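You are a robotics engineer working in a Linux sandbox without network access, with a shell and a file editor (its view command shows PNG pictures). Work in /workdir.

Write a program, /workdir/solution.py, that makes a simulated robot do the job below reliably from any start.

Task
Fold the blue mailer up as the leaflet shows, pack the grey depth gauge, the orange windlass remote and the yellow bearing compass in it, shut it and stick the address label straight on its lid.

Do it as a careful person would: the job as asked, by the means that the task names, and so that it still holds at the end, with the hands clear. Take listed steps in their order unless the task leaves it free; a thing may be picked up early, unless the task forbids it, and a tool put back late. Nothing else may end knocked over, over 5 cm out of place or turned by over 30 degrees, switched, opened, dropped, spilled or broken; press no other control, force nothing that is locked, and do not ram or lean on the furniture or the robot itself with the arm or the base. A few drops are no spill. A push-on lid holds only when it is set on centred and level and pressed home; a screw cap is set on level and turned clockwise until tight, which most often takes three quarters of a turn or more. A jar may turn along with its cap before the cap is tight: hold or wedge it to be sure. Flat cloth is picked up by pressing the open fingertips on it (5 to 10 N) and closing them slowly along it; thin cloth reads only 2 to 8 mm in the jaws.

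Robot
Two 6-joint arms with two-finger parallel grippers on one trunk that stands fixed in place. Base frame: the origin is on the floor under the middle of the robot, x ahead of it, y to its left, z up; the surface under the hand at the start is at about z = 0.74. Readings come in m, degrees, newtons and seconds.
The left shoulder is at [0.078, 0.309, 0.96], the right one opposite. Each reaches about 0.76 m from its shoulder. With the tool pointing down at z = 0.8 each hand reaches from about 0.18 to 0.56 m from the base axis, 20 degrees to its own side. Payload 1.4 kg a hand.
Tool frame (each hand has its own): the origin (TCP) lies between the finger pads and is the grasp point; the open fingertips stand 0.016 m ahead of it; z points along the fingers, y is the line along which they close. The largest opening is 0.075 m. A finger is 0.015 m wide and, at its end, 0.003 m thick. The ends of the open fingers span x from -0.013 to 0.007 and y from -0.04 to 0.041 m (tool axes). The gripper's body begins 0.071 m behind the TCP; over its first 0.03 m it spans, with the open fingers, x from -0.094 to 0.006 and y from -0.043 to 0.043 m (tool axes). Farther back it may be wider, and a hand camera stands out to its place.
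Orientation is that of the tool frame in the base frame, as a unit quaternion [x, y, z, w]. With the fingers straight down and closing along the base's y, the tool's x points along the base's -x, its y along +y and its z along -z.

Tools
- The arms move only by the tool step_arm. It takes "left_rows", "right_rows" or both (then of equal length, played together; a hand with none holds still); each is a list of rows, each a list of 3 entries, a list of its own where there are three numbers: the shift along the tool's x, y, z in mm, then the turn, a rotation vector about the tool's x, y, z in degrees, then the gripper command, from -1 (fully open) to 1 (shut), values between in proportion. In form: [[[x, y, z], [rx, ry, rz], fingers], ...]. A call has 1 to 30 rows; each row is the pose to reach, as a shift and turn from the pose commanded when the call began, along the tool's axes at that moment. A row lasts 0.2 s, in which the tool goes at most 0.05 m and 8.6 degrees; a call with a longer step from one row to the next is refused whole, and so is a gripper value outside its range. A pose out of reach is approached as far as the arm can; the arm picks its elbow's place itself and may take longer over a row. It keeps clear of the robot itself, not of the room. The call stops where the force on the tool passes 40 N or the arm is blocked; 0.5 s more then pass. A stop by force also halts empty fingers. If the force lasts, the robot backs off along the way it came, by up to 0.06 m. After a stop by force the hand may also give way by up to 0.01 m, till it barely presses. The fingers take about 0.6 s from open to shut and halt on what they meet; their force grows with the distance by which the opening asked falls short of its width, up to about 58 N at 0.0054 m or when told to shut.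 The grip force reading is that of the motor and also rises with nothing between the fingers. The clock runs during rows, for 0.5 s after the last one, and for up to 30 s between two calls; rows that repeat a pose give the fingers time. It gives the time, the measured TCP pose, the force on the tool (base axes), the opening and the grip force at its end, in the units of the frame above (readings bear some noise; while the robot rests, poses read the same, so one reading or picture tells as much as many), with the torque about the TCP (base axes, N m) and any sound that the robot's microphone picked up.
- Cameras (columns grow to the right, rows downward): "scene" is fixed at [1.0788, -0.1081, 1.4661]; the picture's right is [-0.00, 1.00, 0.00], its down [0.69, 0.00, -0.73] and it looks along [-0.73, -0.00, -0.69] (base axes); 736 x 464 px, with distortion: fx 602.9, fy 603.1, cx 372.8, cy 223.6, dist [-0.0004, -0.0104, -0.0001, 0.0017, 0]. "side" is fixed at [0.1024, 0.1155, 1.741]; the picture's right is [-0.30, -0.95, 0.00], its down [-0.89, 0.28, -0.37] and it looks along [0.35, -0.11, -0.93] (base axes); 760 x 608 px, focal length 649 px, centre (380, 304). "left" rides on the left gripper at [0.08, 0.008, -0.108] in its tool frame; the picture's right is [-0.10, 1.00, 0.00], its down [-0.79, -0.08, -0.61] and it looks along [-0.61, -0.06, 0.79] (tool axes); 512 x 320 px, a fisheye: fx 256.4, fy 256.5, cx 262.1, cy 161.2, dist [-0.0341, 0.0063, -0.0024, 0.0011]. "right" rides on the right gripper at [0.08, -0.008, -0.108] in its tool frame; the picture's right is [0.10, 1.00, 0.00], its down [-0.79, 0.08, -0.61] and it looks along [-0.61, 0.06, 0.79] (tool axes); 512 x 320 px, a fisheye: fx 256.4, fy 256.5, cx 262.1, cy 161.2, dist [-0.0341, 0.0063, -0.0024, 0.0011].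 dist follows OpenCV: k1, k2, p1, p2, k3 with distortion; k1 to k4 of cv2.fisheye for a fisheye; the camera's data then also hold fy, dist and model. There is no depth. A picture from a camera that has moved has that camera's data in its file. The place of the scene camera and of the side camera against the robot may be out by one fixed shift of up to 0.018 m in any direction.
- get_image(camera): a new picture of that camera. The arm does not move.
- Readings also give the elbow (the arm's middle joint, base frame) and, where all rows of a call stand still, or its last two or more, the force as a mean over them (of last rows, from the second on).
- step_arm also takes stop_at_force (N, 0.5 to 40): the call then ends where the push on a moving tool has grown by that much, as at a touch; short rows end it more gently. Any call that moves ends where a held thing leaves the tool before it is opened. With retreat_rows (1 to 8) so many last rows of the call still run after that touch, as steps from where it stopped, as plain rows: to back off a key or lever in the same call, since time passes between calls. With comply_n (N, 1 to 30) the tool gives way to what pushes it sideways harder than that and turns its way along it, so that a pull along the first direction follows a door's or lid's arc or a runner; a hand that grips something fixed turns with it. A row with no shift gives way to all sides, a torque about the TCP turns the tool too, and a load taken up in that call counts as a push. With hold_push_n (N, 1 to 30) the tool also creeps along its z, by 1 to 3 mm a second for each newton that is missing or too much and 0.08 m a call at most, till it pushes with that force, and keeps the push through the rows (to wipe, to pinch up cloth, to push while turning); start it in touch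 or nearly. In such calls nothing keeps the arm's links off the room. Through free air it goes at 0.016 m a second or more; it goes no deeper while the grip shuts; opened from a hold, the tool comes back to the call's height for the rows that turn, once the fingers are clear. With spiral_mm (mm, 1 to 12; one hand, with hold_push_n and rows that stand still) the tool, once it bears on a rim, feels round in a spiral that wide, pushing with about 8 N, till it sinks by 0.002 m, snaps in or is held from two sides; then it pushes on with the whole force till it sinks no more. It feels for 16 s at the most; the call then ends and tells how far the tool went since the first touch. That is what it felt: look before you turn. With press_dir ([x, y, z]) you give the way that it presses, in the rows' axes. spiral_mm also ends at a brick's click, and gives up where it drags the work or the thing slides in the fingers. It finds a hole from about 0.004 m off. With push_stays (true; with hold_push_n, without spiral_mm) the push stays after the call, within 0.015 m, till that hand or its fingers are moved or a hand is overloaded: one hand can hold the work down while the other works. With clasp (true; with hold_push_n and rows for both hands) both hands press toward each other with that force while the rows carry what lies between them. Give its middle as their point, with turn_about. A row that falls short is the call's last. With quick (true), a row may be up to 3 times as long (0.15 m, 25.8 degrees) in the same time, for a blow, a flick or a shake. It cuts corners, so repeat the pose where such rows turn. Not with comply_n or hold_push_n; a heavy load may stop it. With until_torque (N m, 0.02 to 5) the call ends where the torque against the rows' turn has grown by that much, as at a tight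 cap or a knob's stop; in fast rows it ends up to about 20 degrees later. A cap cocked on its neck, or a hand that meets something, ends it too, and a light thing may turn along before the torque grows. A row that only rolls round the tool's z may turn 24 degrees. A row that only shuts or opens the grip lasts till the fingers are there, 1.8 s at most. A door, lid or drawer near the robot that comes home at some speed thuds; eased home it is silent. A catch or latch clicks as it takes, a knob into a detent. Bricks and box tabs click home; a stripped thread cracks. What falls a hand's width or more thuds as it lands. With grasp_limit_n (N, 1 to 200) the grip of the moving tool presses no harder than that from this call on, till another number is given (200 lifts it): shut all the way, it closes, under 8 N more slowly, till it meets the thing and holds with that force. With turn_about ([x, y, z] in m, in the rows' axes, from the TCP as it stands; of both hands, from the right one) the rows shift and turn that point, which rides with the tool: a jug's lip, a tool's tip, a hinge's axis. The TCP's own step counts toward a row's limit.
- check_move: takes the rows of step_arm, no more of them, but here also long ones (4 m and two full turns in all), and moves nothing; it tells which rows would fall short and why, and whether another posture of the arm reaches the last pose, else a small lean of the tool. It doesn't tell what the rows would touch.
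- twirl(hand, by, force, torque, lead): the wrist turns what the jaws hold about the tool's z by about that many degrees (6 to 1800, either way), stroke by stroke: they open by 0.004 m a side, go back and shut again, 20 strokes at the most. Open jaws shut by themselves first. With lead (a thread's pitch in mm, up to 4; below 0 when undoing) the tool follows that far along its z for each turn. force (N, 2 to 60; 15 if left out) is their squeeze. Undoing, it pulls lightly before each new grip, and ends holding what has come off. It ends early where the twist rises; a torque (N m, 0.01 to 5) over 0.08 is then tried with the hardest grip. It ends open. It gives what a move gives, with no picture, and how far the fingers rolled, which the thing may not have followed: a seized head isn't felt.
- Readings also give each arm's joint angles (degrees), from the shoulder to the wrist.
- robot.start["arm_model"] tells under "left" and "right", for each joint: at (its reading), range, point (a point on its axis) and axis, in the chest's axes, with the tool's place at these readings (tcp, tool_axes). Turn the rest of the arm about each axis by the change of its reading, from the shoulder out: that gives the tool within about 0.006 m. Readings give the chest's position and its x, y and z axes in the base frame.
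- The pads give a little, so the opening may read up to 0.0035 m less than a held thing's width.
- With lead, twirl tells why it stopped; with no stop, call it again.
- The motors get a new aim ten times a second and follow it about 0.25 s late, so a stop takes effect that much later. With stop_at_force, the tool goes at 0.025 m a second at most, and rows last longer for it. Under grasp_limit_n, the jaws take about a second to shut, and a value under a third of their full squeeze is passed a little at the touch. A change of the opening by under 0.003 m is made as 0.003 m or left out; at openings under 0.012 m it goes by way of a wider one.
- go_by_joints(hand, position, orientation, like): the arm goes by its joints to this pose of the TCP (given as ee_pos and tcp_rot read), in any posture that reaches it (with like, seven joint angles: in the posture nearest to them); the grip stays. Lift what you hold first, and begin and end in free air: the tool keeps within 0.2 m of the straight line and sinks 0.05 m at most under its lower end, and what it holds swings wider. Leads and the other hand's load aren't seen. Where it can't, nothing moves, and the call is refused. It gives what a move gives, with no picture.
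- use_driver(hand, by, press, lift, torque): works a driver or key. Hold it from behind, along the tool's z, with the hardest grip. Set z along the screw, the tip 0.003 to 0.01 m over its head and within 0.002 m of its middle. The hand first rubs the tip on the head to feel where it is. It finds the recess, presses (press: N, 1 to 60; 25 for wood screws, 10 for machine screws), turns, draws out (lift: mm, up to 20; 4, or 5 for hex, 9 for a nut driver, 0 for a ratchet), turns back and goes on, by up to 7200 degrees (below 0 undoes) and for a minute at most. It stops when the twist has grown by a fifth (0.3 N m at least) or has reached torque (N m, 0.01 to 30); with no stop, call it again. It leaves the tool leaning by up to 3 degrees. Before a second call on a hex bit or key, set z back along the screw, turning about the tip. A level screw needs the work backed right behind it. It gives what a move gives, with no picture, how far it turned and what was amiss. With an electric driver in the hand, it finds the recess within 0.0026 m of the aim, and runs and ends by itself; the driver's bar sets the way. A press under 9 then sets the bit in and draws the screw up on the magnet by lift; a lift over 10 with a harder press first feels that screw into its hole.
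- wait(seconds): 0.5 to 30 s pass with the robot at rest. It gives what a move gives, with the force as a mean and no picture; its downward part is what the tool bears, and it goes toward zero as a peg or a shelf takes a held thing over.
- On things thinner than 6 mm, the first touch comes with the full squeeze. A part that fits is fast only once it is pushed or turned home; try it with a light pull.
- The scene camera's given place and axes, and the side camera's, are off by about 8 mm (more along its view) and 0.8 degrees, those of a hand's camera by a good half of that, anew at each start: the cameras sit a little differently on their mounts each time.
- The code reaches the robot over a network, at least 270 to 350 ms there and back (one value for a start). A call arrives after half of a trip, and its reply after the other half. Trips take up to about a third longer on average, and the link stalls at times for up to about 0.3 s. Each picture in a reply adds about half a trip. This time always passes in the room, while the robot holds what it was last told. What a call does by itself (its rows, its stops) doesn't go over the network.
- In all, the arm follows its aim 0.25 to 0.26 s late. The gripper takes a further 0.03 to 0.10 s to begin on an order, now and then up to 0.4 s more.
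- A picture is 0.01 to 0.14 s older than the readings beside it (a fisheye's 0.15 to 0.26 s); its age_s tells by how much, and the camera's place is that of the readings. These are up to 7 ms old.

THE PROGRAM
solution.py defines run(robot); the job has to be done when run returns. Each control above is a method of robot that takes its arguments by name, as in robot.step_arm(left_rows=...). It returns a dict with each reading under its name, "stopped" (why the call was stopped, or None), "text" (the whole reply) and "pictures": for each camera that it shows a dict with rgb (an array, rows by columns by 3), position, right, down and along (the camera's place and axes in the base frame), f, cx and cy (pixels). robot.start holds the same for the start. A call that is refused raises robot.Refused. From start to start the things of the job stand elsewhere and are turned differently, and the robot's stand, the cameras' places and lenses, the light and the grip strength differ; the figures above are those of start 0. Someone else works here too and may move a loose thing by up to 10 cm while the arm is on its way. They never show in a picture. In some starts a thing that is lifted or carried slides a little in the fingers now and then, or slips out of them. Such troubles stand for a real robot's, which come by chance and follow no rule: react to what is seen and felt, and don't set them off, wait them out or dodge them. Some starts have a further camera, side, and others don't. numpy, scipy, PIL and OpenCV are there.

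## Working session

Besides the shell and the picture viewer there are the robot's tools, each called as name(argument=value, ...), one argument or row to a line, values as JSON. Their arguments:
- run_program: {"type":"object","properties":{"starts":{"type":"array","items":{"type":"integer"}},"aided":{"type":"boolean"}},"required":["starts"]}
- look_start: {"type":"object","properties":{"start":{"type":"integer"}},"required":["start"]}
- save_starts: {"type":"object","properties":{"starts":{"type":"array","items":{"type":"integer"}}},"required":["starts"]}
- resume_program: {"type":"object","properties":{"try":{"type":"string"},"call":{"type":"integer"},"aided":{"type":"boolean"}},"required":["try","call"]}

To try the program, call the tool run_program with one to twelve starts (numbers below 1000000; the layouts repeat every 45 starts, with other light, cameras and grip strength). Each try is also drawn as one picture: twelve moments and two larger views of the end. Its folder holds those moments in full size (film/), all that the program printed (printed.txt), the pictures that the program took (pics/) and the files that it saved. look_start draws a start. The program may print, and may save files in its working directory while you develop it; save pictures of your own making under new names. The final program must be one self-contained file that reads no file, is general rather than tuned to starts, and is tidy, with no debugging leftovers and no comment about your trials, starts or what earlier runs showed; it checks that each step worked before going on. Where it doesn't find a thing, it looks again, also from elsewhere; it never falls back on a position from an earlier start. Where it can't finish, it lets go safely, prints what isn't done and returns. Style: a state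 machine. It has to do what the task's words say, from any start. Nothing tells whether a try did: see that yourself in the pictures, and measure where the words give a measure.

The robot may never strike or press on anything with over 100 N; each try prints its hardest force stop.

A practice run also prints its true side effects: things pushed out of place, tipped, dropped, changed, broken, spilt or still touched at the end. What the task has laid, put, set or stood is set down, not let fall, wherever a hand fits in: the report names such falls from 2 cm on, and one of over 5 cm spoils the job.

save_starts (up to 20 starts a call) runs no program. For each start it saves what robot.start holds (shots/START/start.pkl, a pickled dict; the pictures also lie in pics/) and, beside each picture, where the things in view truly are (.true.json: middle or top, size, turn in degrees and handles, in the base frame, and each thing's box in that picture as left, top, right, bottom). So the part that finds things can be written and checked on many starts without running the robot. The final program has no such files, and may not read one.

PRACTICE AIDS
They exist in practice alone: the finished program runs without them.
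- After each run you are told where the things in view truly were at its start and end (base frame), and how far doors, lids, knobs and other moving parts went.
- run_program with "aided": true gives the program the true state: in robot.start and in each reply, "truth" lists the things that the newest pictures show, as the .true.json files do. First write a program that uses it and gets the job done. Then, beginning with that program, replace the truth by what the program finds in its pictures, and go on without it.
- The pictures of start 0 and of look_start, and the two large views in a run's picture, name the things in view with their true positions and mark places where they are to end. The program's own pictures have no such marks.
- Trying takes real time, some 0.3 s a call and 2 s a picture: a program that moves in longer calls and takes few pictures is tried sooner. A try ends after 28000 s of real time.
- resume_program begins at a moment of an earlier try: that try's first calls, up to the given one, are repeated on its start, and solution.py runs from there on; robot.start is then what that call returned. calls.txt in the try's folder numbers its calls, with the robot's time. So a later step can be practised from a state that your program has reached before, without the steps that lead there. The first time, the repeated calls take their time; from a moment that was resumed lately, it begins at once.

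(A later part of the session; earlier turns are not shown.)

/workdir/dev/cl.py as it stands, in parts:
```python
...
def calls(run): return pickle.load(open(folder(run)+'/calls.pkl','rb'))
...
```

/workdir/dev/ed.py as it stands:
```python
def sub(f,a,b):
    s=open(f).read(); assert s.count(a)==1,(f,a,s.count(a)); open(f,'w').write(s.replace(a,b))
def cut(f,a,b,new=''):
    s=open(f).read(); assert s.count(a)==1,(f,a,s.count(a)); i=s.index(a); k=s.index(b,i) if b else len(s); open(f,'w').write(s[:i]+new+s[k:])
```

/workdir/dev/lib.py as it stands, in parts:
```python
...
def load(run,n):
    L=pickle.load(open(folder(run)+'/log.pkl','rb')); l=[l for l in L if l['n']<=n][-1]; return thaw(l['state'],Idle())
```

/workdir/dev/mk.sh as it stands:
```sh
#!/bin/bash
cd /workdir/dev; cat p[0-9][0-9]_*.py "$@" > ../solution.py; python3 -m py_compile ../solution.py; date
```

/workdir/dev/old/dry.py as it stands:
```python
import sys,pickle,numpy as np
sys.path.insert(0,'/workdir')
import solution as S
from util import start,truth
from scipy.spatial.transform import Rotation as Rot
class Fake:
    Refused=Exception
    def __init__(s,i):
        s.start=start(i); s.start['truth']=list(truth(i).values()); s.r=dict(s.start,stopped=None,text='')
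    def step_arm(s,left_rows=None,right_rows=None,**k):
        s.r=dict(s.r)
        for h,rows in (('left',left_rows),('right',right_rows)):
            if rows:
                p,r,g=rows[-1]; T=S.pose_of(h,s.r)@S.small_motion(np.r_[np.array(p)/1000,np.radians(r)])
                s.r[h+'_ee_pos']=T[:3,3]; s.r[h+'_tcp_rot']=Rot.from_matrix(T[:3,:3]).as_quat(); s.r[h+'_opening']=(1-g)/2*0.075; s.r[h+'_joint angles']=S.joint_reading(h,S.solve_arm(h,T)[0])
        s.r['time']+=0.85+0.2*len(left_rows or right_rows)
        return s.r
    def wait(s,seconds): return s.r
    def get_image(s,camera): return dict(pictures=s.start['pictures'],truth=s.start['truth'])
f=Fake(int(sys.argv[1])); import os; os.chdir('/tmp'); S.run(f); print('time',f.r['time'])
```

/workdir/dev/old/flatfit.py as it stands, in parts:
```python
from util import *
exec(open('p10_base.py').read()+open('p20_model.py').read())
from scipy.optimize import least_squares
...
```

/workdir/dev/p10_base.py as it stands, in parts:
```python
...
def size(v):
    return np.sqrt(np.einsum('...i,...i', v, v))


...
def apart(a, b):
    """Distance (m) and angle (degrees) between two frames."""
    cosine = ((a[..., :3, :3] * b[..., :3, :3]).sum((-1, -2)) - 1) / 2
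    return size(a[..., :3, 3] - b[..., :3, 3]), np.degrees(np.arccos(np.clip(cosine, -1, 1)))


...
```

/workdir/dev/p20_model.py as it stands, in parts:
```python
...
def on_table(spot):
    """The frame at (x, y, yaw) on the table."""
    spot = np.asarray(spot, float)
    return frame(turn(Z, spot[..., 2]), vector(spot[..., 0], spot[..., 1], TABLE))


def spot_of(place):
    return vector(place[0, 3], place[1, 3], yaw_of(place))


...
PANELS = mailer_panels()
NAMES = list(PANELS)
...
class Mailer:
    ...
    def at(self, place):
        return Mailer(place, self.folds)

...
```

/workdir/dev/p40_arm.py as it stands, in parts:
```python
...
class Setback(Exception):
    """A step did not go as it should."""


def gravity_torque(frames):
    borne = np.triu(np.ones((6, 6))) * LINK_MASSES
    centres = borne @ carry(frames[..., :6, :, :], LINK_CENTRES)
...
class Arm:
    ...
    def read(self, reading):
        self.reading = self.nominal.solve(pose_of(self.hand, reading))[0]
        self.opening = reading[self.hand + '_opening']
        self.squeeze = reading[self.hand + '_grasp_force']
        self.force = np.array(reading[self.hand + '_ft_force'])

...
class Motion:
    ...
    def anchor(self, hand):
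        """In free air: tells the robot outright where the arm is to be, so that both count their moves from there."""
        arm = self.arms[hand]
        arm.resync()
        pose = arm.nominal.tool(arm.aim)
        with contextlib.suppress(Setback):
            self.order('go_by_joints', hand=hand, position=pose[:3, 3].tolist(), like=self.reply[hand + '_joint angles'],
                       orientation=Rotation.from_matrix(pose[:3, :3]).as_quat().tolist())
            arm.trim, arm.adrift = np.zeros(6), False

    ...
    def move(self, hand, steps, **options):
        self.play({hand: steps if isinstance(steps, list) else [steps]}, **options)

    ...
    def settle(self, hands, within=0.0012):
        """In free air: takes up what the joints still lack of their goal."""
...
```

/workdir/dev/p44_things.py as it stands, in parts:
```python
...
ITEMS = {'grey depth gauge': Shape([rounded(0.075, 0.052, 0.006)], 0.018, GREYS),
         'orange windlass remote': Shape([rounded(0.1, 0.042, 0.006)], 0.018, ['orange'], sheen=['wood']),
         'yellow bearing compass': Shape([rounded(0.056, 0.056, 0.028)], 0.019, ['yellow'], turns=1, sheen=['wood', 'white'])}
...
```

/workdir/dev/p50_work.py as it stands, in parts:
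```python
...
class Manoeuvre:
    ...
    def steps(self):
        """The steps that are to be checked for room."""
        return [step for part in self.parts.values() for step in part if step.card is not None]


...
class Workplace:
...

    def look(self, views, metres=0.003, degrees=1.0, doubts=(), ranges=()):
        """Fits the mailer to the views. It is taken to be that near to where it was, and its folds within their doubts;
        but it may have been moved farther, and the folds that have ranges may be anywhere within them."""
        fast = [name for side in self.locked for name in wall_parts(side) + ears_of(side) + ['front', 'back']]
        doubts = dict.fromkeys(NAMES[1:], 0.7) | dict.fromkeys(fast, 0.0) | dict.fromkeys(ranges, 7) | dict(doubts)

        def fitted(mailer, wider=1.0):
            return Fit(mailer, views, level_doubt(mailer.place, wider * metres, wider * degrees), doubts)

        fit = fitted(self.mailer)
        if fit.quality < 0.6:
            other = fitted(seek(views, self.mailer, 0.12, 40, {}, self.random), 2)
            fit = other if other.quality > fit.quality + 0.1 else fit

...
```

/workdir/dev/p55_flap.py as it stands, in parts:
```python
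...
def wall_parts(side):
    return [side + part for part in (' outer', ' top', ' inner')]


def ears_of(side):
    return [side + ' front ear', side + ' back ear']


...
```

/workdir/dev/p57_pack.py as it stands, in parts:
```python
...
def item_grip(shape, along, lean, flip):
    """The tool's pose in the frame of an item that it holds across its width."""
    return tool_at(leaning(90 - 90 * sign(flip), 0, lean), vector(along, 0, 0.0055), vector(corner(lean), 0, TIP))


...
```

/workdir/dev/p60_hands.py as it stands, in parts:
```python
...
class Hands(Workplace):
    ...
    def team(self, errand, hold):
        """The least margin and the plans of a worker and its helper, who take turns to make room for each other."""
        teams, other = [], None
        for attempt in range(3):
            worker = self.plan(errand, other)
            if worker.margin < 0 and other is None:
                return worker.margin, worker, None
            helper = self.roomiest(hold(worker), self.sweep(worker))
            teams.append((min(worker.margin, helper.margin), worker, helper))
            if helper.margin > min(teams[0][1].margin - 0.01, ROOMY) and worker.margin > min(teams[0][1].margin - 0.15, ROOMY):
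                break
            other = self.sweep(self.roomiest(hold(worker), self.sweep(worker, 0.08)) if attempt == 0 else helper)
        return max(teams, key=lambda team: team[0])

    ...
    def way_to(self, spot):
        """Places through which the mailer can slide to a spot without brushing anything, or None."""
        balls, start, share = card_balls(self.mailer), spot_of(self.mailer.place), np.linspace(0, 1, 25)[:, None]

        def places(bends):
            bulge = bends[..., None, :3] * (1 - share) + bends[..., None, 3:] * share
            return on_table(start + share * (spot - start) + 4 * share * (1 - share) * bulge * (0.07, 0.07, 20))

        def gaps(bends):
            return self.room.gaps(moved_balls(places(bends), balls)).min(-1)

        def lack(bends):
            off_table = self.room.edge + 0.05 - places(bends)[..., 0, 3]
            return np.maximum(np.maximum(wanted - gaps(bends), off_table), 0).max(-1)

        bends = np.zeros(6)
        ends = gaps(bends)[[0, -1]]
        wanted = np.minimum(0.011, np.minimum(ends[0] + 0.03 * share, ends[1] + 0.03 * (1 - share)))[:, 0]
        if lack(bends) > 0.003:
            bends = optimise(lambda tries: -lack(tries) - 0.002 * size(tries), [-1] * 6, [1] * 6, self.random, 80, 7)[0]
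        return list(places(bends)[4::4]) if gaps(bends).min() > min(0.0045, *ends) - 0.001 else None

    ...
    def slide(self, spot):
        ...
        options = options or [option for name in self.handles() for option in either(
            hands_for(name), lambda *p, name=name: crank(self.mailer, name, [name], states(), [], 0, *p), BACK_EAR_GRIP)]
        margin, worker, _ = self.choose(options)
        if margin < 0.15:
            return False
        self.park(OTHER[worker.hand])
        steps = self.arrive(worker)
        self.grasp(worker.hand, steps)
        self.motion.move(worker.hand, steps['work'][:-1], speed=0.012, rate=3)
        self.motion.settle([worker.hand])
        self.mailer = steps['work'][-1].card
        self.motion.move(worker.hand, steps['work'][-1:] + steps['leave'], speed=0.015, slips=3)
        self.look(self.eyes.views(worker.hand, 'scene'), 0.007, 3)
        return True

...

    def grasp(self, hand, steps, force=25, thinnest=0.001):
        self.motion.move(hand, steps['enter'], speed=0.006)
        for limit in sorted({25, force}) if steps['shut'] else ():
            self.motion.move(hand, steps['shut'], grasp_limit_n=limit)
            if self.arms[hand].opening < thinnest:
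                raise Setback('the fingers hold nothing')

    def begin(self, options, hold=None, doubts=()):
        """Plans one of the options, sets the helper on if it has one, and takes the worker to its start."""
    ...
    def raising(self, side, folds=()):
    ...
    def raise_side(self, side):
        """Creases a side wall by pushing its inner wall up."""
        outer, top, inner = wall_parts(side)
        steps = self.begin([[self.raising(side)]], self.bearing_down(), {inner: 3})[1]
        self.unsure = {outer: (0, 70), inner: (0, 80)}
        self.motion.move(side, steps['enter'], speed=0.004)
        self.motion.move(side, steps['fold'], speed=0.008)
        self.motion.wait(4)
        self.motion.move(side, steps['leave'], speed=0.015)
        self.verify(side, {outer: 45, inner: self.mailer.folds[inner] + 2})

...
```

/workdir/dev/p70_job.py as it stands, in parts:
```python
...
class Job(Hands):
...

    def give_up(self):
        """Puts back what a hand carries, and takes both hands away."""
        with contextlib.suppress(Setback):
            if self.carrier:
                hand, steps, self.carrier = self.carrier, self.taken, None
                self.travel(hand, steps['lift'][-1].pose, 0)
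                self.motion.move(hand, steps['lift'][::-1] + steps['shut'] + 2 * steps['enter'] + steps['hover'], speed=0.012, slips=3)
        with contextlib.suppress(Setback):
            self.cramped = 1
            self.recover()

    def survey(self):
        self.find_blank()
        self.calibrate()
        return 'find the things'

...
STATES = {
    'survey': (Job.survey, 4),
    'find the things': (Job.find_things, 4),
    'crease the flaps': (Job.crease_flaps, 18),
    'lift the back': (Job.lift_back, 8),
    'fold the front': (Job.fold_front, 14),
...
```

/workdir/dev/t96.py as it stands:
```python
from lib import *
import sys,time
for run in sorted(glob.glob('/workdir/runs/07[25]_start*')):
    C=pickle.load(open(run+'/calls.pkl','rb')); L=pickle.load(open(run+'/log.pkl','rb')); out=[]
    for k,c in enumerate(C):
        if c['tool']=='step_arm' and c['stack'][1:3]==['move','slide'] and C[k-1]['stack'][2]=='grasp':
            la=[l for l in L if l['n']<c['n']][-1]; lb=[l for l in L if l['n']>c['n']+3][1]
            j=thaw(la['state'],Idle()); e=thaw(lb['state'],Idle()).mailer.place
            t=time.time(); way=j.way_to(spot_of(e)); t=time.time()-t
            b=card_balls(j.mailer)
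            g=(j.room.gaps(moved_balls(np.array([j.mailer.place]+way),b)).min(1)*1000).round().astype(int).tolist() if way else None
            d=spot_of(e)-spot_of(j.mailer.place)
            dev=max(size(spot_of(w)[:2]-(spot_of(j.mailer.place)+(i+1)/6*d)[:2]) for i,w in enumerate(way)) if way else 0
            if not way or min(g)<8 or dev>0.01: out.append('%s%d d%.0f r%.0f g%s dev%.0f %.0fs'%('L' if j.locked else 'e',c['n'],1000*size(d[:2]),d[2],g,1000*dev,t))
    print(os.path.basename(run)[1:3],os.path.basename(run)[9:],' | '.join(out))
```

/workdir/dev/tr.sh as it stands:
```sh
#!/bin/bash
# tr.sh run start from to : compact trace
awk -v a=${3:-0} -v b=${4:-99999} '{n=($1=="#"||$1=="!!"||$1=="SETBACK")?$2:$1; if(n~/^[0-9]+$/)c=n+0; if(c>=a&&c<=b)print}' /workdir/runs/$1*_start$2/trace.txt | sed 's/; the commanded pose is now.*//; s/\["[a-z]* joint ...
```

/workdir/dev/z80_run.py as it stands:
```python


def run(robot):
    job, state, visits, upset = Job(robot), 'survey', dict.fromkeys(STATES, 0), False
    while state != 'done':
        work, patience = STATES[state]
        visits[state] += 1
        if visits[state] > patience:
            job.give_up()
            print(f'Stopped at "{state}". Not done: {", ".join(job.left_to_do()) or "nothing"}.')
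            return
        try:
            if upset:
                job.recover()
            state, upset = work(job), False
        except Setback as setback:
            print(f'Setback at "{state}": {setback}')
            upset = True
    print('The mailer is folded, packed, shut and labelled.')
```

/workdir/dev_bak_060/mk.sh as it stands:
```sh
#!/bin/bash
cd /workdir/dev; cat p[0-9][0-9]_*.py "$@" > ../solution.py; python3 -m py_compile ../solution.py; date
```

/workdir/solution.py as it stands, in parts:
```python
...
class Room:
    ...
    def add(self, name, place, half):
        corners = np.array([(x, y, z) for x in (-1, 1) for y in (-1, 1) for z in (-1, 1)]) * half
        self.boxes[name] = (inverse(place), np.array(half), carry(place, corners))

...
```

```bash
cd /workdir/dev; python3 - <<'EOF'
from ed import *
f='p60_hands.py'
sub(f,"np.minimum(0.011, np.minimum(ends[0] + 0.03 * share, ends[1] + 0.03 * (1 - share)))","np.minimum(0.008, np.minimum(ends[0] + 0.015 * share, ends[1] + 0.015 * (1 - share)))")
sub(f,"if lack(bends) > 0.003:","if lack(bends) > 0.002:")
sub(f,"- 0.002 * size(tries), [-1] * 6","- 0.0015 * size(tries), [-1] * 6")
EOF
./mk.sh x_dev.py e40.py; sed -i 's/min(g)<8 or dev>0.01/min(g)<5 or dev>0.02/' t96.py; OMP_NUM_THREADS=1 OPENBLAS_NUM_THREADS=1 python3 t96.py; sed -n 30,80p lib.py
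```

```text
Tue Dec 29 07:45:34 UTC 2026
72 12 e433 d9 r-43 g[3, 9, 14, 14, 9, 9, 12] dev10 2s
72 13 
72 15 e203 d128 r-43 g[24, 22, 13, 18, 8, 11, 9] dev54 1s
72 16 e130 d40 r3 g[-2, 6, 14, 13, 11, 9, 7] dev0 0s
72 18 e171 d64 r-20 g[12, 30, 30, 21, 11, 11, 8] dev20 1s | e371 d18 r19 g[14, 10, 6, 6, 6, 6, 7] dev35 1s | e452 d24 r-17 g[8, 8, 8, 8, 9, 11, 10] dev52 1s
72 20 e388 d23 r-33 g[9, 5, 6, 5, 10, 11, 8] dev62 1s | e429 d32 r34 g[12, 13, 9, 9, 9, 11, 10] dev65 1s
72 21 e430 d13 r32 g[10, 10, 9, 9, 10, 10, 7] dev58 1s | e476 d22 r-37 g[4, 7, 9, 11, 8, 13, 12] dev65 1s
72 22 
72 24 
72 25 e250 d42 r28 g[9, 9, 11, 15, 17, 12, 2] dev40 1s | e358 d38 r-59 g[1, 3, 6, 9, 8, 7, 7] dev44 1s | e506 d56 r30 g[6, 8, 9, 8, 8, 7, 3] dev7 1s
72 27 e406 d19 r-40 g[6, 9, 9, 9, 8, 8, 9] dev21 1s | e452 d16 r46 g[9, 9, 9, 9, 8, 8, 3] dev23 1s
72 33 
75 28 
75 29 
75 30 
75 32 
75 34 
75 35 
75 37 
75 38 
75 39 e266 d55 r35 g[9, 15, 13, 14, 15, 13, 7] dev25 2s | e363 d42 r4 g[3, 9, 9, 8, 10, 11, 7] dev19 2s
75 41 
75 42 
75 43 
class Replay:
    start={}; truth={}; fresh={}; n=0
    def __init__(s,pics): s.pics=pics
    def get_image(s,camera): return dict(pictures={camera:s.pics[camera]})
def logs(run):
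    L=pickle.load(open(folder(run)+'/log.pkl','rb'))
    F=sorted((f for f in glob.glob(folder(run)+'/pics/*.png') if not os.path.basename(f).startswith('000')),key=lambda f:int(os.path.basename(f).split('_')[0]))
    G=[l for l in L if 'cam' in l]
    if len(F)!=len(G): print('pics',len(F),'log',len(G))
    for l,f in zip(G[::-1],F[::-1]): l['run']=run; l['file']=f
    return L
def picture(l): return l.get('pic') or loadpic(l['file'])
def replay(l):
    j=thaw(l['state'],Replay({l['cam']:picture(l)})); j.eyes.__dict__.setdefault('last',{}); return j,j.eyes.view(l['cam'])
def worst(j,h,M,n=3,other=None):
    a=j.arms[h]; R=[]
    for part,steps in M.parts.items():
        for k,s in enumerate(steps):
            if s.card is None: continue
            q=a.true.solve(s.pose)[0]; Q=Posture(a,q[None],np.array([s.opening]),s.yielding(a.true.frames(q))[None]); m=j.room.margins(Q,s.card.frames(),other,s.touch)[0]
            R.append((round(float(m.min()),2),part,k,m.round(1).tolist(),q.round().tolist()))
    for r in sorted(R)[:n]: print('   ',*r)

class Idle: start={}; truth={}; fresh={}; n=0
def load(run,n):
    L=pickle.load(open(folder(run)+'/log.pkl','rb')); l=[l for l in L if l['n']<=n][-1]; return thaw(l['state'],Idle())
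```

```bash
cd /workdir/dev; grep -n "def " p55_flap.py | head -40; sed -n '/^def crank/,/^def [a-z_]*(.*push\|^def stroke/p' p55_flap.py | head -70; sed -n '/^def wall_grip/,/^$/p' p55_flap.py
```

```text
11:def depth_inside(name, points, way=None):
24:    def __init__(self, mailer, name):
33:    def point(self, along, out, up=0.0):
37:    def folding(self, degrees):
41:    def inside(self, along, out, way=None):
46:def corner(lean):
51:def sign(x):
55:def backed_off(pose, distance):
59:def edge_pinch(mailer, name, along, flip, lean, top):
65:    def step(angle=0, out=0.0, tilt=0, height=0.0, force=0.0, share=0.0, told=None, card=None, opening=span):
88:def springs_to(top):
93:def bending(mailer, *legs):
109:def crank(mailer, name, creases, fold, ease, press, along, out, slant, flip, gap=0.022):
118:    def step(state, loaded=True, opening=CARD, told=0, back=0.0):
138:def bearing(flap, rotation, along, depth, clear=0.0):
147:    def touching(reach):
161:def crease_force(state, name, crease, contact):
168:def push(states, name, crease, along, depth, *angles):
177:    def step(state, clear=0.0, effort=0.0):
196:def wall_parts(side):
200:def ears_of(side):
204:def roll(mailer, side, along, lean, tilt):
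214:    def state(folds):
217:    def turned_by(degrees):
220:    def leading(folds, out, push, opening=gap, clear=0.0):
229:    def combing(height, share, folds, opening=gap, down=0.0, told=None, cant=0.0):
252:def seat(mailer, side, along, flip, askew, lean, opening):
258:    def step(up=0.0, force=0.0):
266:def bear_down(states, pushes, press, u, v, yaw, lean, opening):
286:def wall_grip(states, side, press, along, depth, lean, flip):
296:    def step(card, opening=thick, told=0, up=0.0, down=0.0):
306:def stroke(mailer, name, crease, top, end, press, *grip, gap=0.022):
def crank(mailer, name, creases, fold, ease, press, along, out, slant, flip, gap=0.022):
    """Takes a flap by its faces and leads it through the states of fold and of ease, bearing down meanwhile.

    creases are those that bend, from the flap inward; the last one takes the downward push.
    """
    first, touch, heading = Flap(mailer, name), [name], turn(Z, slant)
    depth = np.clip(first.inside(along, out, heading[..., 0]), 0, 0.06)
    held = tool_at(heading @ turn(Y, 90) @ leaning(90 * sign(flip)), vector(out, first.run * along, 0))

    def step(state, loaded=True, opening=CARD, told=0, back=0.0):
        pose = Flap(state, name).frame @ backed_off(held, back)
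        if not loaded:
            return Step(pose, opening, card=state, touch=touch, told=told)
        outer, root = Flap(state, creases[0]), Flap(state, creases[-1])
        at, foot = (f.point((pose[..., :3, 3] - f.frame[:3, 3]) @ f.axes[:, 1] * f.run, 0) for f in (outer, root))
        own, inner = (state.efforts[f.name] * f.moment for f in (outer, root))
        down = -press * max(state.efforts.values()) * Z
        return Step(pose, opening, (inner - own) / root.length * root.axes[:, 2] + down, at, state, touch, told,
                    cross(foot - at, down) - own * outer.axes[:, 1])

    last = (fold + ease)[-1]
    return Manoeuvre(
        margins=[(first.inside(along, out) - 0.008) / 0.005, (0.045 - depth) / 0.015],
        hover=[Step(first.frame @ backed_off(held, depth + 0.014), gap, card=mailer)],
        enter=[step(mailer, False, gap, gap)], shut=[Step(first.frame @ held, CARD, told=0)] * 2,
        work=[step(state) for state in fold], ease=[step(state) for state in ease],
        leave=[step(last, False, gap, gap, back) for back in (0, 0, depth + 0.016)])


def bearing(flap, rotation, along, depth, clear=0.0):
    """The pose in which the shut fingers bear on a flap's edge or outer face, where they touch, a margin, and the
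    way that their side runs there. They reach past the edge by depth, or as far as the table lets them."""
    local = flap.axes.T @ rotation
    past = local[..., 2, 2] < 0
    down = unit(vector(np.where(past, local[..., 0, 2], -1), 0, local[..., 2, 2] * past))
    away = vector(np.maximum(-down[..., 2], 1e-3), 0, np.minimum(down[..., 0], -0.05))
    rim = (FINGER_RIM - (0, 0, TIP)) @ np.swapaxes(local, -1, -2)

    def touching(reach):
        tip = vector(flap.length, flap.run * along, 0) + scaled(down, reach)
        points = rim + tip[..., None, :]
        needed = np.minimum((-CARD / 2 - points[..., 2]) / away[..., 2:], (flap.length - points[..., 0]) / away[..., :1]).max(-1)
        return tip + scaled(away, needed + clear), needed

    (short, _), (tip, needed) = touching(depth - 0.008), touching(depth)
    ramp = turned(flap.axes, unit(tip - short))
    sunk = TABLE - 0.001 - carry(flap.frame, tip)[..., 2] - (rim @ flap.axes[2]).min(-1)
    pose = frame(position=scaled(ramp, np.maximum(sunk, 0) / np.minimum(ramp[..., 2], -0.3))) @ flap.frame @ tool_at(local, tip)
    contact = flap.point(along, flap.length - depth * np.clip(local[..., 2, 2] * 4, 0, 1))
    return pose, contact, np.minimum((-away[..., 2] - 0.3) / 0.35, (0.02 - needed) / 0.008), ramp


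def crease_force(state, name, crease, contact):
    """The force at a point of a panel that just bends a crease."""
    flap, root = Flap(state, name), Flap(state, crease)
    lever = (contact - root.frame[:3, 3]) @ flap.axes[:, 0]
    return scaled(flap.axes[:, 2], root.moment / np.maximum(lever, 0.02))


def push(states, name, crease, along, depth, *angles):
    """Folds a crease through the states, the shut fingers behind a flap; angles are those of the tool at the start and end.

    A flap that leads another crease curls up by itself unless the fingers come under it at a shallow slope.
    The front wall grows stiffer toward the end, where it bends its flat ears back against the side walls.
    """
    begin, end, touch, margins, ramps = np.array(angles[:3]), np.array(angles[3:]), [name], [], []
    folds = [state.folds[crease] for state in states]

    def step(state, clear=0.0, effort=0.0):
        share = (state.folds[crease] - folds[0]) / (max(folds) - folds[0])
def wall_grip(states, side, press, along, depth, lean, flip):
    """Takes the mailer by a finished wall, and carries it or holds it down through the states."""
    first, last = states[0], states[-1]
    if side == 'front':
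        touch, thick, yaw, spot = [side], CARD, 0, vector(-0.0625, along, 0.07 - depth)
    else:
        touch = wall_parts(side) + ears_of(side)
        thick, yaw, spot = 0.0095, 90, vector(along, SIDE[side] * 0.1, 0.07 - depth)
    held = tool_at(leaning(yaw + 90 * sign(flip), 0, lean), spot)
```

```bash
cd /workdir/dev; sed -n 296,310p p55_flap.py; cat > t97.py <<'EOF'
from lib import *
C=pickle.load(open('/workdir/runs/075_start39/calls.pkl','rb'))
for c in C:
    if 452<=c['n']<=460:
        a=c['arms']['right']; print(c['n'],c['stack'][1:4],c['rows'],c['stopped'],np.round(apart(a['pose'],a['meant']),3),a['force'],a['opening'])
EOF
python3 t97.py; ls /workdir/runs/075_start39
```

```text
    def step(card, opening=thick, told=0, up=0.0, down=0.0):
        return Step(card.place @ shift(0, 0, up) @ held, opening, -down * Z, None, card, touch, told)

    return Manoeuvre(
        liking=-(lean / 60) ** 2,
        hover=[step(first, 0.03, 0.03, depth + 0.02)], enter=[step(first, 0.03, 0.03)], shut=[step(first)] * 2,
        work=[step(state, down=press) for state in states],
        leave=[step(last), step(last, 0.03, 0.03), step(last, 0.03, 0.03), step(last, 0.03, 0.03, depth + 0.02)])


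def stroke(mailer, name, crease, top, end, press, *grip, gap=0.022):
    """Cranks a crease to top degrees by a flap, and eases it back to end."""
    states = bending(mailer, {crease: top}, {crease: end})
    count = 1 + int(np.argmax([state.folds[crease] for state in states]))
    return crank(mailer, name, [crease], states[:count], states[count:], press, *grip, gap=gap)
452 ['move', 'arrive', 'slide'] {'left': 0, 'right': 1} None [0.002 0.455] [-3.6 -0.8  0.2] 0.0223
453 ['settle', 'arrive', 'slide'] {'left': 0, 'right': 1} None [0.002 0.425] [ 0.6  0.1 -0.3] 0.0223
454 ['settle', 'arrive', 'slide'] {'left': 0, 'right': 1} None [0.002 0.111] [-2.2 -0.4 -0.1] 0.0223
455 ['settle', 'arrive', 'slide'] {'left': 0, 'right': 1} None [0.003 0.263] [2.8 0.6 0. ] 0.0223
456 ['move', 'grasp', 'grasp'] {'left': 0, 'right': 6} None [0.001 0.241] [-1.1  1.   0. ] 0.0223
457 ['move', 'grasp', 'grasp'] {'left': 0, 'right': 2} None [0.002 0.436] [ 2.  -0.2  1.3] 0.0023
458 ['move', 'slide', 'slide'] {'left': 0, 'right': 29} None [ 0.071 17.126] [ 5.6  4.  -0.3] 0.0053
459 ['settle', 'slide', 'slide'] {'left': 0, 'right': 3} stopped in row 3 (right hand): the arm was blocked; the commanded pose is now the measured one [ 0.083 19.921] [0.2 1.4 0.2] 0.0044
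460 ['move', 'withdraw', 'recover'] {'left': 7, 'right': 0} None [0.001 0.375] [2.2 2.1 0.5] 0.0035
calls.pkl
calls.txt
cp.pkl
film.png
log.pkl
printed.txt
solution.py
trace.txt
```

```bash
cd /workdir/dev; python3 - <<'EOF'
from ed import *
f='p60_hands.py'
sub(f,'''        self.motion.move(worker.hand, steps['work'][:-1], speed=0.012, rate=3)
        self.motion.settle([worker.hand])
''','''        arm, legs = self.arms[worker.hand], steps['work'][1:-1]
        for passed, leg in zip(legs[:1] + legs, legs):
            self.motion.move(worker.hand, leg, speed=0.012, rate=3)
            lag, angle = apart(arm.pose, arm.meant)
            if lag > 0.016 or angle > 4.5:
                self.mailer = self.mailer.at(on_table(spot_of(passed.card.place)))
                self.motion.move(worker.hand, passed, speed=0.012, rate=3)
                raise Setback('the mailer has caught on something')
        self.motion.settle([worker.hand])
''')
sub(f,'''            if self.arms[hand].opening < thinnest:
                raise Setback('the fingers hold nothing')
''','''            if self.arms[hand].opening < thinnest:
                self.mistrust(steps['enter'][-1].touch)
                raise Setback('the fingers hold nothing')
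''')
sub(f,'''    def grasp(self, hand, steps, force=25, thinnest=0.001):''','''    def mistrust(self, names):
        """Notes that these panels, or those that carry them, may not stand as they were thought to."""
        for name in (set(names) | {PANELS[name][0] for name in names}) & set(NAMES[1:]) - set(self.fast_panels()):
            angle = self.mailer.folds[name]
            self.unsure[name] = (min(angle - 5, max(angle - 25, 0)), angle + 25)

    def grasp(self, hand, steps, force=25, thinnest=0.001):''')
f='p50_work.py'
sub(f,'''        fast = [name for side in self.locked for name in wall_parts(side) + ears_of(side) + ['front', 'back']]
        doubts = dict.fromkeys(NAMES[1:], 0.7) | dict.fromkeys(fast, 0.0) | dict.fromkeys(ranges, 7) | dict(doubts)
''','''        doubts = dict.fromkeys(NAMES[1:], 0.7) | dict.fromkeys(self.fast_panels(), 0.0) | dict.fromkeys(ranges, 7) | dict(doubts)
''')
sub(f,'''    def look(self, views, metres=0.003''','''    def fast_panels(self):
        """The panels that the finished walls hold in place."""
        return [name for side in self.locked for name in wall_parts(side) + ears_of(side) + ['front', 'back']]

    def look(self, views, metres=0.003''')
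EOF
grep -n "touch" p57_pack.py | head; sed -n '/^def take/,/^def lay/p' p57_pack.py; for s in 43; do W=200 ./tr.sh 075 $s 0 3000 | grep -B6 -A6 "hold nothing" | cut -c1-190 | head -90; done
```

```text
def take(mailer, shape, place, grip, askew, tilt):
    """Takes an item up; the jaws may come down askew, and then turn it as they shut."""
    width, middle = 2 * shape.half[1], np.array([0, 0, shape.height / 2])
    slant = np.radians(askew) * (shape.turns > 1)
    chord = width / np.cos(slant) + 0.014 * abs(np.tan(slant))
    opening = np.minimum(chord + 0.016, OPEN)
    pose = place @ frame(turn(Z, askew)) @ hinge(middle, X, tilt) @ grip
    return Manoeuvre(
        margins=[(OPEN - chord) / 0.008], liking=-(slant / 0.6) ** 2 - (tilt / 15) ** 2,
        hover=[Step(backed_off(pose, 0.04), opening, card=mailer)], enter=[Step(pose, opening, card=mailer)],
        shut=[Step(pose, width, told=0)] * 2,
        lift=[Step(shift(0, 0, 0.01) @ pose, width, told=0), Step(backed_off(shift(0, 0, 0.015) @ pose, 0.03), width, card=mailer, told=0)])


def rake(mailer, shape, place, heading, length, opening, flip, yaw, *leans):
    """Pushes or pulls an item along a heading of its own; fingertips that are spread keep it from turning."""
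    rotation = leaning(90 - 90 * sign(flip) + yaw, *leans)
    rim = (FINGER_RIM + np.sign(FINGER_RIM) * Y * opening / 2 - (0, 0, TIP)) @ np.swapaxes(rotation, -1, -2)
    rise = 0.001 - rim[..., 2].min(-1)
    ahead = np.where(rim[..., 2] + rise[..., None] < shape.height + 0.002, rim[..., 0], -1).max(-1)
    behind = ahead + size(turn(Z, heading)[:2, 0] * shape.half)

    push = turned(place @ frame(turn(Z, heading)), vector(1.5, 0, -1 - 3 * abs(rotation[..., 0, 2])))

    def step(on, up=0.0, force=0.0):
        pose = place @ frame(turn(Z, heading)) @ tool_at(rotation, vector(on - behind, 0, rise + up))
        return Step(pose, opening, force * push, card=mailer if up else None)

    return Manoeuvre(
        liking=-0.4 * rotation[..., 2, 2], hover=[step(-0.005, 0.027)], enter=[step(-0.005, 0.005), step(-0.005), step(0, 0, 0.5)],
        work=[step(share * (length + 0.004), 0, 1) for share in (0.25, 0.5, 0.75, 1)],
        leave=[step(length - 0.004, up) for up in (0.005, 0.035)], passing=[step(share * length, 0.005) for share in (0.5, 1)])


def lay(mailer, shape, place, grip, cant, drop=0.09):
# 254 crease the flaps t548 cpu51 | LbkE=88 RbkE=88 Rinner=14 Linner=13
# 254 lift the back t548 cpu51 | LbkE=88 RbkE=88 Rinner=14 Linner=13
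 choose 1.3 r [0.106, 0.032, 9.167, 0.302] help 1.8 [-0.03, 0.07, -62.35, -24.07, 0.04] 4s
 261 look ls q0.80 (0.334 -0.180 -8) | Linner 10/13
 270 look rs q0.84 (0.332 -0.180 -8) | Linner 10/13
 273 grasp r 0.0
 SETBACK 273 the fingers hold nothing lift_back/crank_over/grasp/grasp
 280 look rs q0.77 (0.332 -0.180 -8) | RbkE 90/71 Linner 10/13
 282 look rs q0.77 (0.332 -0.180 -8) | RbkE 90/71 Linner 10/13
# 282 lift the back t602 cpu56 | LbkE=88 RbkE=71 Rinner=14 Linner=13
 choose 1.2 r [0.108, 0.029, 9.614, 0.185] help 1.8 [-0.01, 0.06, -138.98, -27.31, 0.04] 4s
 289 look ls q0.73 (0.334 -0.181 -8) | RbkE 90/71 Linner 10/13
 299 look rs q0.73 (0.333 -0.181 -8) | RbkE 87/71 Linner 10/13
 305 grasp r 0.0
 SETBACK 305 the fingers hold nothing lift_back/crank_over/grasp/grasp
 313 look ls q0.77 (0.332 -0.180 -8) | RbkE 87/71 Linner 10/13
 315 look rs q0.80 (0.332 -0.179 -8) | RbkE 87/71 Linner 10/13
# 315 lift the back t663 cpu62 | LbkE=88 RbkE=71 Rinner=14 Linner=13
 choose 1.2 r [0.108, 0.029, 9.997, 0.962] help 1.7 [-0.0, 0.04, -110.8, -36.55, 0.06] 4s
 321 look ls q0.76 (0.332 -0.179 -8) | RbkE 87/71 Linner 10/13
 328 look rs q0.78 (0.332 -0.179 -8) | RbkE 75/71 Linner 10/13
 331 grasp r 0.0
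 SETBACK 331 the fingers hold nothing lift_back/crank_over/grasp/grasp
 339 look ls q0.81 (0.332 -0.180 -8) | RbkE 74/71
 341 look rs q0.80 (0.332 -0.179 -8) | RbkE 74/71
# 341 lift the back t715 cpu67 | LbkE=88 RbkE=71 Rinner=14 Linner=13
 choose 1.2 r [0.109, 0.025, 12.371, 0.214] help 1.9 [0.0, 0.04, -42.3, -17.64, 0.04] 4s
 347 look ls q0.79 (0.332 -0.179 -8) | RbkE 74/70
 356 look rs q0.80 (0.332 -0.179 -8) | 
--
# 619 lock the walls t1335 cpu152 | bk=44 LbkE=88 LfrE=87 RbkE=87 RfrE=87 Rinner=14 Linner=13
# 619 hoist the back t1335 cpu152 | bk=44 LbkE=88 LfrE=87 RbkE=87 RfrE=87 Rinner=14 Linner=13
 choose 0.9 r [0.108, 0.028, 40.388, 0.22] help 1.6 [-0.01, 0.15, -80.95, -36.39, 0.05] 5s
 626 look ls q0.74 (0.381 -0.172 -1) | 
 635 look rs q0.76 (0.381 -0.172 -1) | 
 640 grasp r 0.0
 SETBACK 640 the fingers hold nothing hoist_back/grasp/grasp
 648 look ls q0.46 (0.380 -0.171 -1) | bk 42/33
 650 look rs q0.61 (0.384 -0.173 -1) | bk 38/33 lid -3/-0
# 650 hoist the back t1390 cpu159 | bk=33 LbkE=88 LfrE=87 RbkE=87 RfrE=87 Rinner=14 Linner=13
 choose 0.9 r [0.108, 0.025, 40.978, 0.783] help 1.7 [-0.01, 0.15, -84.31, -35.85, 0.05] 5s
 654 look ls q0.74 (0.382 -0.172 -1) | bk 36/33 lid -4/-0
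 660 look rs q0.75 (0.381 -0.172 -1) | lid -3/-0
```

```bash
cd /workdir/dev; python3 - <<'EOF'
from ed import *
s=open('p10_base.py').read()
doc='''"""Folds the blue mailer up, packs the gauge, the remote and the compass, shuts it and sticks the label on its lid.

The job is the state machine STATES at the end of this file. It rests on
- a model of the mailer (panels and creases) that is fitted to the pictures before and after each fold,
- a calibration of both arms and all cameras on the flat blank,
- manoeuvres with free numbers (grip, lean, place), which are chosen for the most room to the joints' ends and all things.
A step that does not go as it should raises a Setback: the hands withdraw, look again, and the state is entered anew.
"""
'''
if not s.startswith('"""'): open('p10_base.py','w').write(doc+s)
sub('p40_arm.py','''    """A step did not go as it should."""
''','''    """A step did not go as it should."""


TROUBLES = (Setback, ValueError, cv2.error)  # the latter two come from fits to pictures that show too little
''')
s=open('p70_job.py').read()
a=s.index('    def give_up(self):'); b=s.index('    def survey(self):')
s=s[:a]+s[a:b].replace('contextlib.suppress(Setback)','contextlib.suppress(*TROUBLES)')+s[b:]
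open('p70_job.py','w').write(s)
sub('z80_run.py',"except Setback as setback:","except TROUBLES as setback:")
EOF
./mk.sh z80_run.py; cd ..; python3 - <<'EOF'
import ast,re,collections
s=open('solution.py').read(); t=ast.parse(s)
words=collections.Counter(re.findall(r'[A-Za-z_]\w*',re.sub(r'""".*?"""|#.*','',s,flags=0)))
names=set()
for n in ast.walk(t):
    if isinstance(n,(ast.FunctionDef,ast.ClassDef)): names.add(n.name)
    if isinstance(n,ast.Name) and isinstance(n.ctx,ast.Store): names.add(n.id)
    if isinstance(n,ast.Attribute) and isinstance(n.ctx,ast.Store): names.add(n.attr)
    if isinstance(n,ast.arg): names.add(n.arg)
    if isinstance(n,(ast.Import,ast.ImportFrom)):
        for a in n.names: names.add(a.name)
print([n for n in names if words[n]<2])
# unused locals / args
for f in ast.walk(t):
    if isinstance(f,ast.FunctionDef):
        st={n.id for n in ast.walk(f) if isinstance(n,ast.Name) and isinstance(n.ctx,ast.Store)}|{a.arg for a in f.args.args}
        ld={n.id for n in ast.walk(f) if isinstance(n,ast.Name) and isinstance(n.ctx,ast.Load)}
        u=st-ld-{'_','self'}
        if u: print(f.name,u)
print(len(s.splitlines()),max(len(l) for l in s.splitlines()),sum(len(l)>130 for l in s.splitlines()))
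EOF
grep -n "print(\|open(\|pickle\|truth" solution.py
```

```text
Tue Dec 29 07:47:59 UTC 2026
['__getitem__', '__call__', 'numpy']
roll {'top'}
item_grip {'shape'}
follow {'attempt'}
settle {'attempt'}
raise_side {'top'}
3104 154 33
2891:            print(f'The {name} has slipped out of the fingers.')
3033:            print('The label is still on the feeder.')
3050:            print('The label is not on the lid.')
3095:            print(f'Stopped at "{state}". Not done: {", ".join(job.left_to_do()) or "nothing"}.')
3102:            print(f'Setback at "{state}": {setback}')
3104:    print('The mailer is folded, packed, shut and labelled.')
```

```bash
cd /workdir/dev; sed -n '/^def item_grip/,/^def take/p' p57_pack.py; grep -n "item_grip(" p*.py | cut -c1-170; sed -n '/^def roll/,/^def seat/p' p55_flap.py | head -12; grep -n "#" p*.py | grep -v "# ----" | cut -c1-200
```

```text
def item_grip(shape, along, lean, flip):
    """The tool's pose in the frame of an item that it holds across its width."""
    return tool_at(leaning(90 - 90 * sign(flip), 0, lean), vector(along, 0, 0.0055), vector(corner(lean), 0, TIP))


def take(mailer, shape, place, grip, askew, tilt):
p57_pack.py:14:def item_grip(shape, along, lean, flip):
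p70_job.py:251:        return take(self.mailer, ITEMS[self.item], place, item_grip(ITEMS[self.item], *p[:3]), *p[3:])
p70_job.py:316:            return fetching(self.taking(self.places[name], *p[:5]), self.laying(item_grip(shape, *p[:3]), *p[5:]))
p70_job.py:331:        self.carrier, self.taken, self.grip = worker.hand, steps, item_grip(shape, *worker.numbers[:3])
def roll(mailer, side, along, lean, tilt):
    """Rolls a raised side wall over the ears and squeezes it shut; one finger leads it and the other backs it.

    The leading fingertip first pushes close to the narrow top strip, so that both of the strip's creases give.
    Their springs then share the bend, which takes the tabs down into their slots.
    """
    outer, top, inner = parts = wall_parts(side)
    flip, base, gap = SIDE[side], Flap(mailer.folded({outer: 0}), outer), 0.034
    rest, touch = np.array([mailer.folds[name] for name in parts]), parts + ears_of(side)

    def state(folds):
        return mailer.folded(dict(zip(parts, folds)))
p10_base.py:22:# Most of these also take stacks of vectors, angles or frames.
p20_model.py:4:# Its own frame lies on the table under the middle of the floor panel: u (x) points to the
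p20_model.py:5:# back wall, v (y) to the left. Outlines are in mm, for the flat blank.
p40_arm.py:17:TROUBLES = (Setback, ValueError, cv2.error)  # the latter two come from fits to pictures that show too little
p42_room.py:4:# Margins are scaled so that 0 is a touch or a limit and 1 is comfortable.
p42_room.py:72:        self.edge = 0.0  # the x of the table's near edge
p50_work.py:5:MOST_LAG = 0.145  # an arm that gives way farther than this under a load counts as blocked
p50_work.py:55:        self.locked = []  # the side walls whose tabs are home
p55_flap.py:4:# Each of these builds a manoeuvre from a few numbers, or a stack of manoeuvres from arrays of them.
p60_hands.py:42:        self.wish = None        # the spot where the mailer had best lie
p60_hands.py:43:        self.cramped = 0        # how often in a row no room was found; then other spots and closer shaves are tried
p60_hands.py:44:        self.unsure = {}        # ranges of the folds that were worked on and are not yet measured
p60_hands.py:45:        self.letting_go = None  # the hand that helps with one errand, and its steps to leave the mailer
p60_hands.py:46:        self.hoist = None       # the hand that holds the back wall up, its step to do so, and its steps to leave
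p60_hands.py:47:        self.carrier = None     # the hand that carries an item or the label
p70_job.py:5:RAKING = {0.03: [EITHER, (-8, 8), (-8, 8), (-50, 50)], 0.0: [EITHER, (-90, 90), (-58, 58), (-45, 45)]}  # by opening
p70_job.py:15:        self.places = {}  # of the board, the leaflet, the label and the items that are not packed
p70_job.py:17:        self.item = None   # the item that is being packed
p70_job.py:18:        self.put_off = []  # the items that were left for later, because they were hard to get at
p70_job.py:19:        self.grip = None   # the tool's pose in the frame of what it carries
p70_job.py:20:        self.taken = None  # the manoeuvre with which that was picked up
p70_job.py:515:# state: (what it does, how often it may be entered)
pk.py:1:# pk.py run n,n,n [zoom] : crops of the pictures taken at/after these calls
```

```bash
cd /workdir/dev; python3 - <<'EOF'
from ed import *
sub('p57_pack.py','def item_grip(shape, along, lean, flip):','def item_grip(along, lean, flip):')
sub('p70_job.py','item_grip(ITEMS[self.item], *p[:3])','item_grip(*p[:3])')
sub('p70_job.py','item_grip(shape, *p[:3])','item_grip(*p[:3])')
sub('p70_job.py','item_grip(shape, *worker.numbers[:3])','item_grip(*worker.numbers[:3])')
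sub('p55_flap.py','    outer, top, inner = parts = wall_parts(side)\n    flip, base, gap','    outer, _, inner = parts = wall_parts(side)\n    flip, base, gap')
sub('p60_hands.py','''        outer, top, inner = wall_parts(side)
        steps = self.begin([[self.raising(side)]]''','''        outer, _, inner = wall_parts(side)
        steps = self.begin([[self.raising(side)]]''')
s=open('p40_arm.py').read(); open('p40_arm.py','w').write(s.replace('for attempt in range(3):','for _ in range(3):'))
EOF
./mk.sh x_dev.py e40.py; OMP_NUM_THREADS=1 OPENBLAS_NUM_THREADS=1 timeout 570 python3 dry.py "[39,44,25,20]"; grep -c "slide False" dry/{39,44,25,20}.txt
```

```text
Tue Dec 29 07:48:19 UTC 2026
39 done calls 505 slides 6 cpu 398 []
44 done calls 457 slides 2 cpu 242 []
dry/39.txt:0
dry/44.txt:0
dry/25.txt:0
dry/20.txt:0
```

```bash
cd /workdir/dev; pkill -f dry.py; ./mk.sh z80_run.py; cp ../solution.py ../keep/final_a.py; tail -22 ../solution.py
```

```text
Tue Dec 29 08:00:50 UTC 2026
    'press the label': (Job.press_label, 4),
    'clear away': (Job.clear_away, 3),
}


def run(robot):
    job, state, visits, upset = Job(robot), 'survey', dict.fromkeys(STATES, 0), False
    while state != 'done':
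        work, patience = STATES[state]
        visits[state] += 1
        if visits[state] > patience:
            job.give_up()
            print(f'Stopped at "{state}". Not done: {", ".join(job.left_to_do()) or "nothing"}.')
            return
        try:
            if upset:
                job.recover()
            state, upset = work(job), False
        except TROUBLES as setback:
            print(f'Setback at "{state}": {setback}')
            upset = True
    print('The mailer is folded, packed, shut and labelled.')
```

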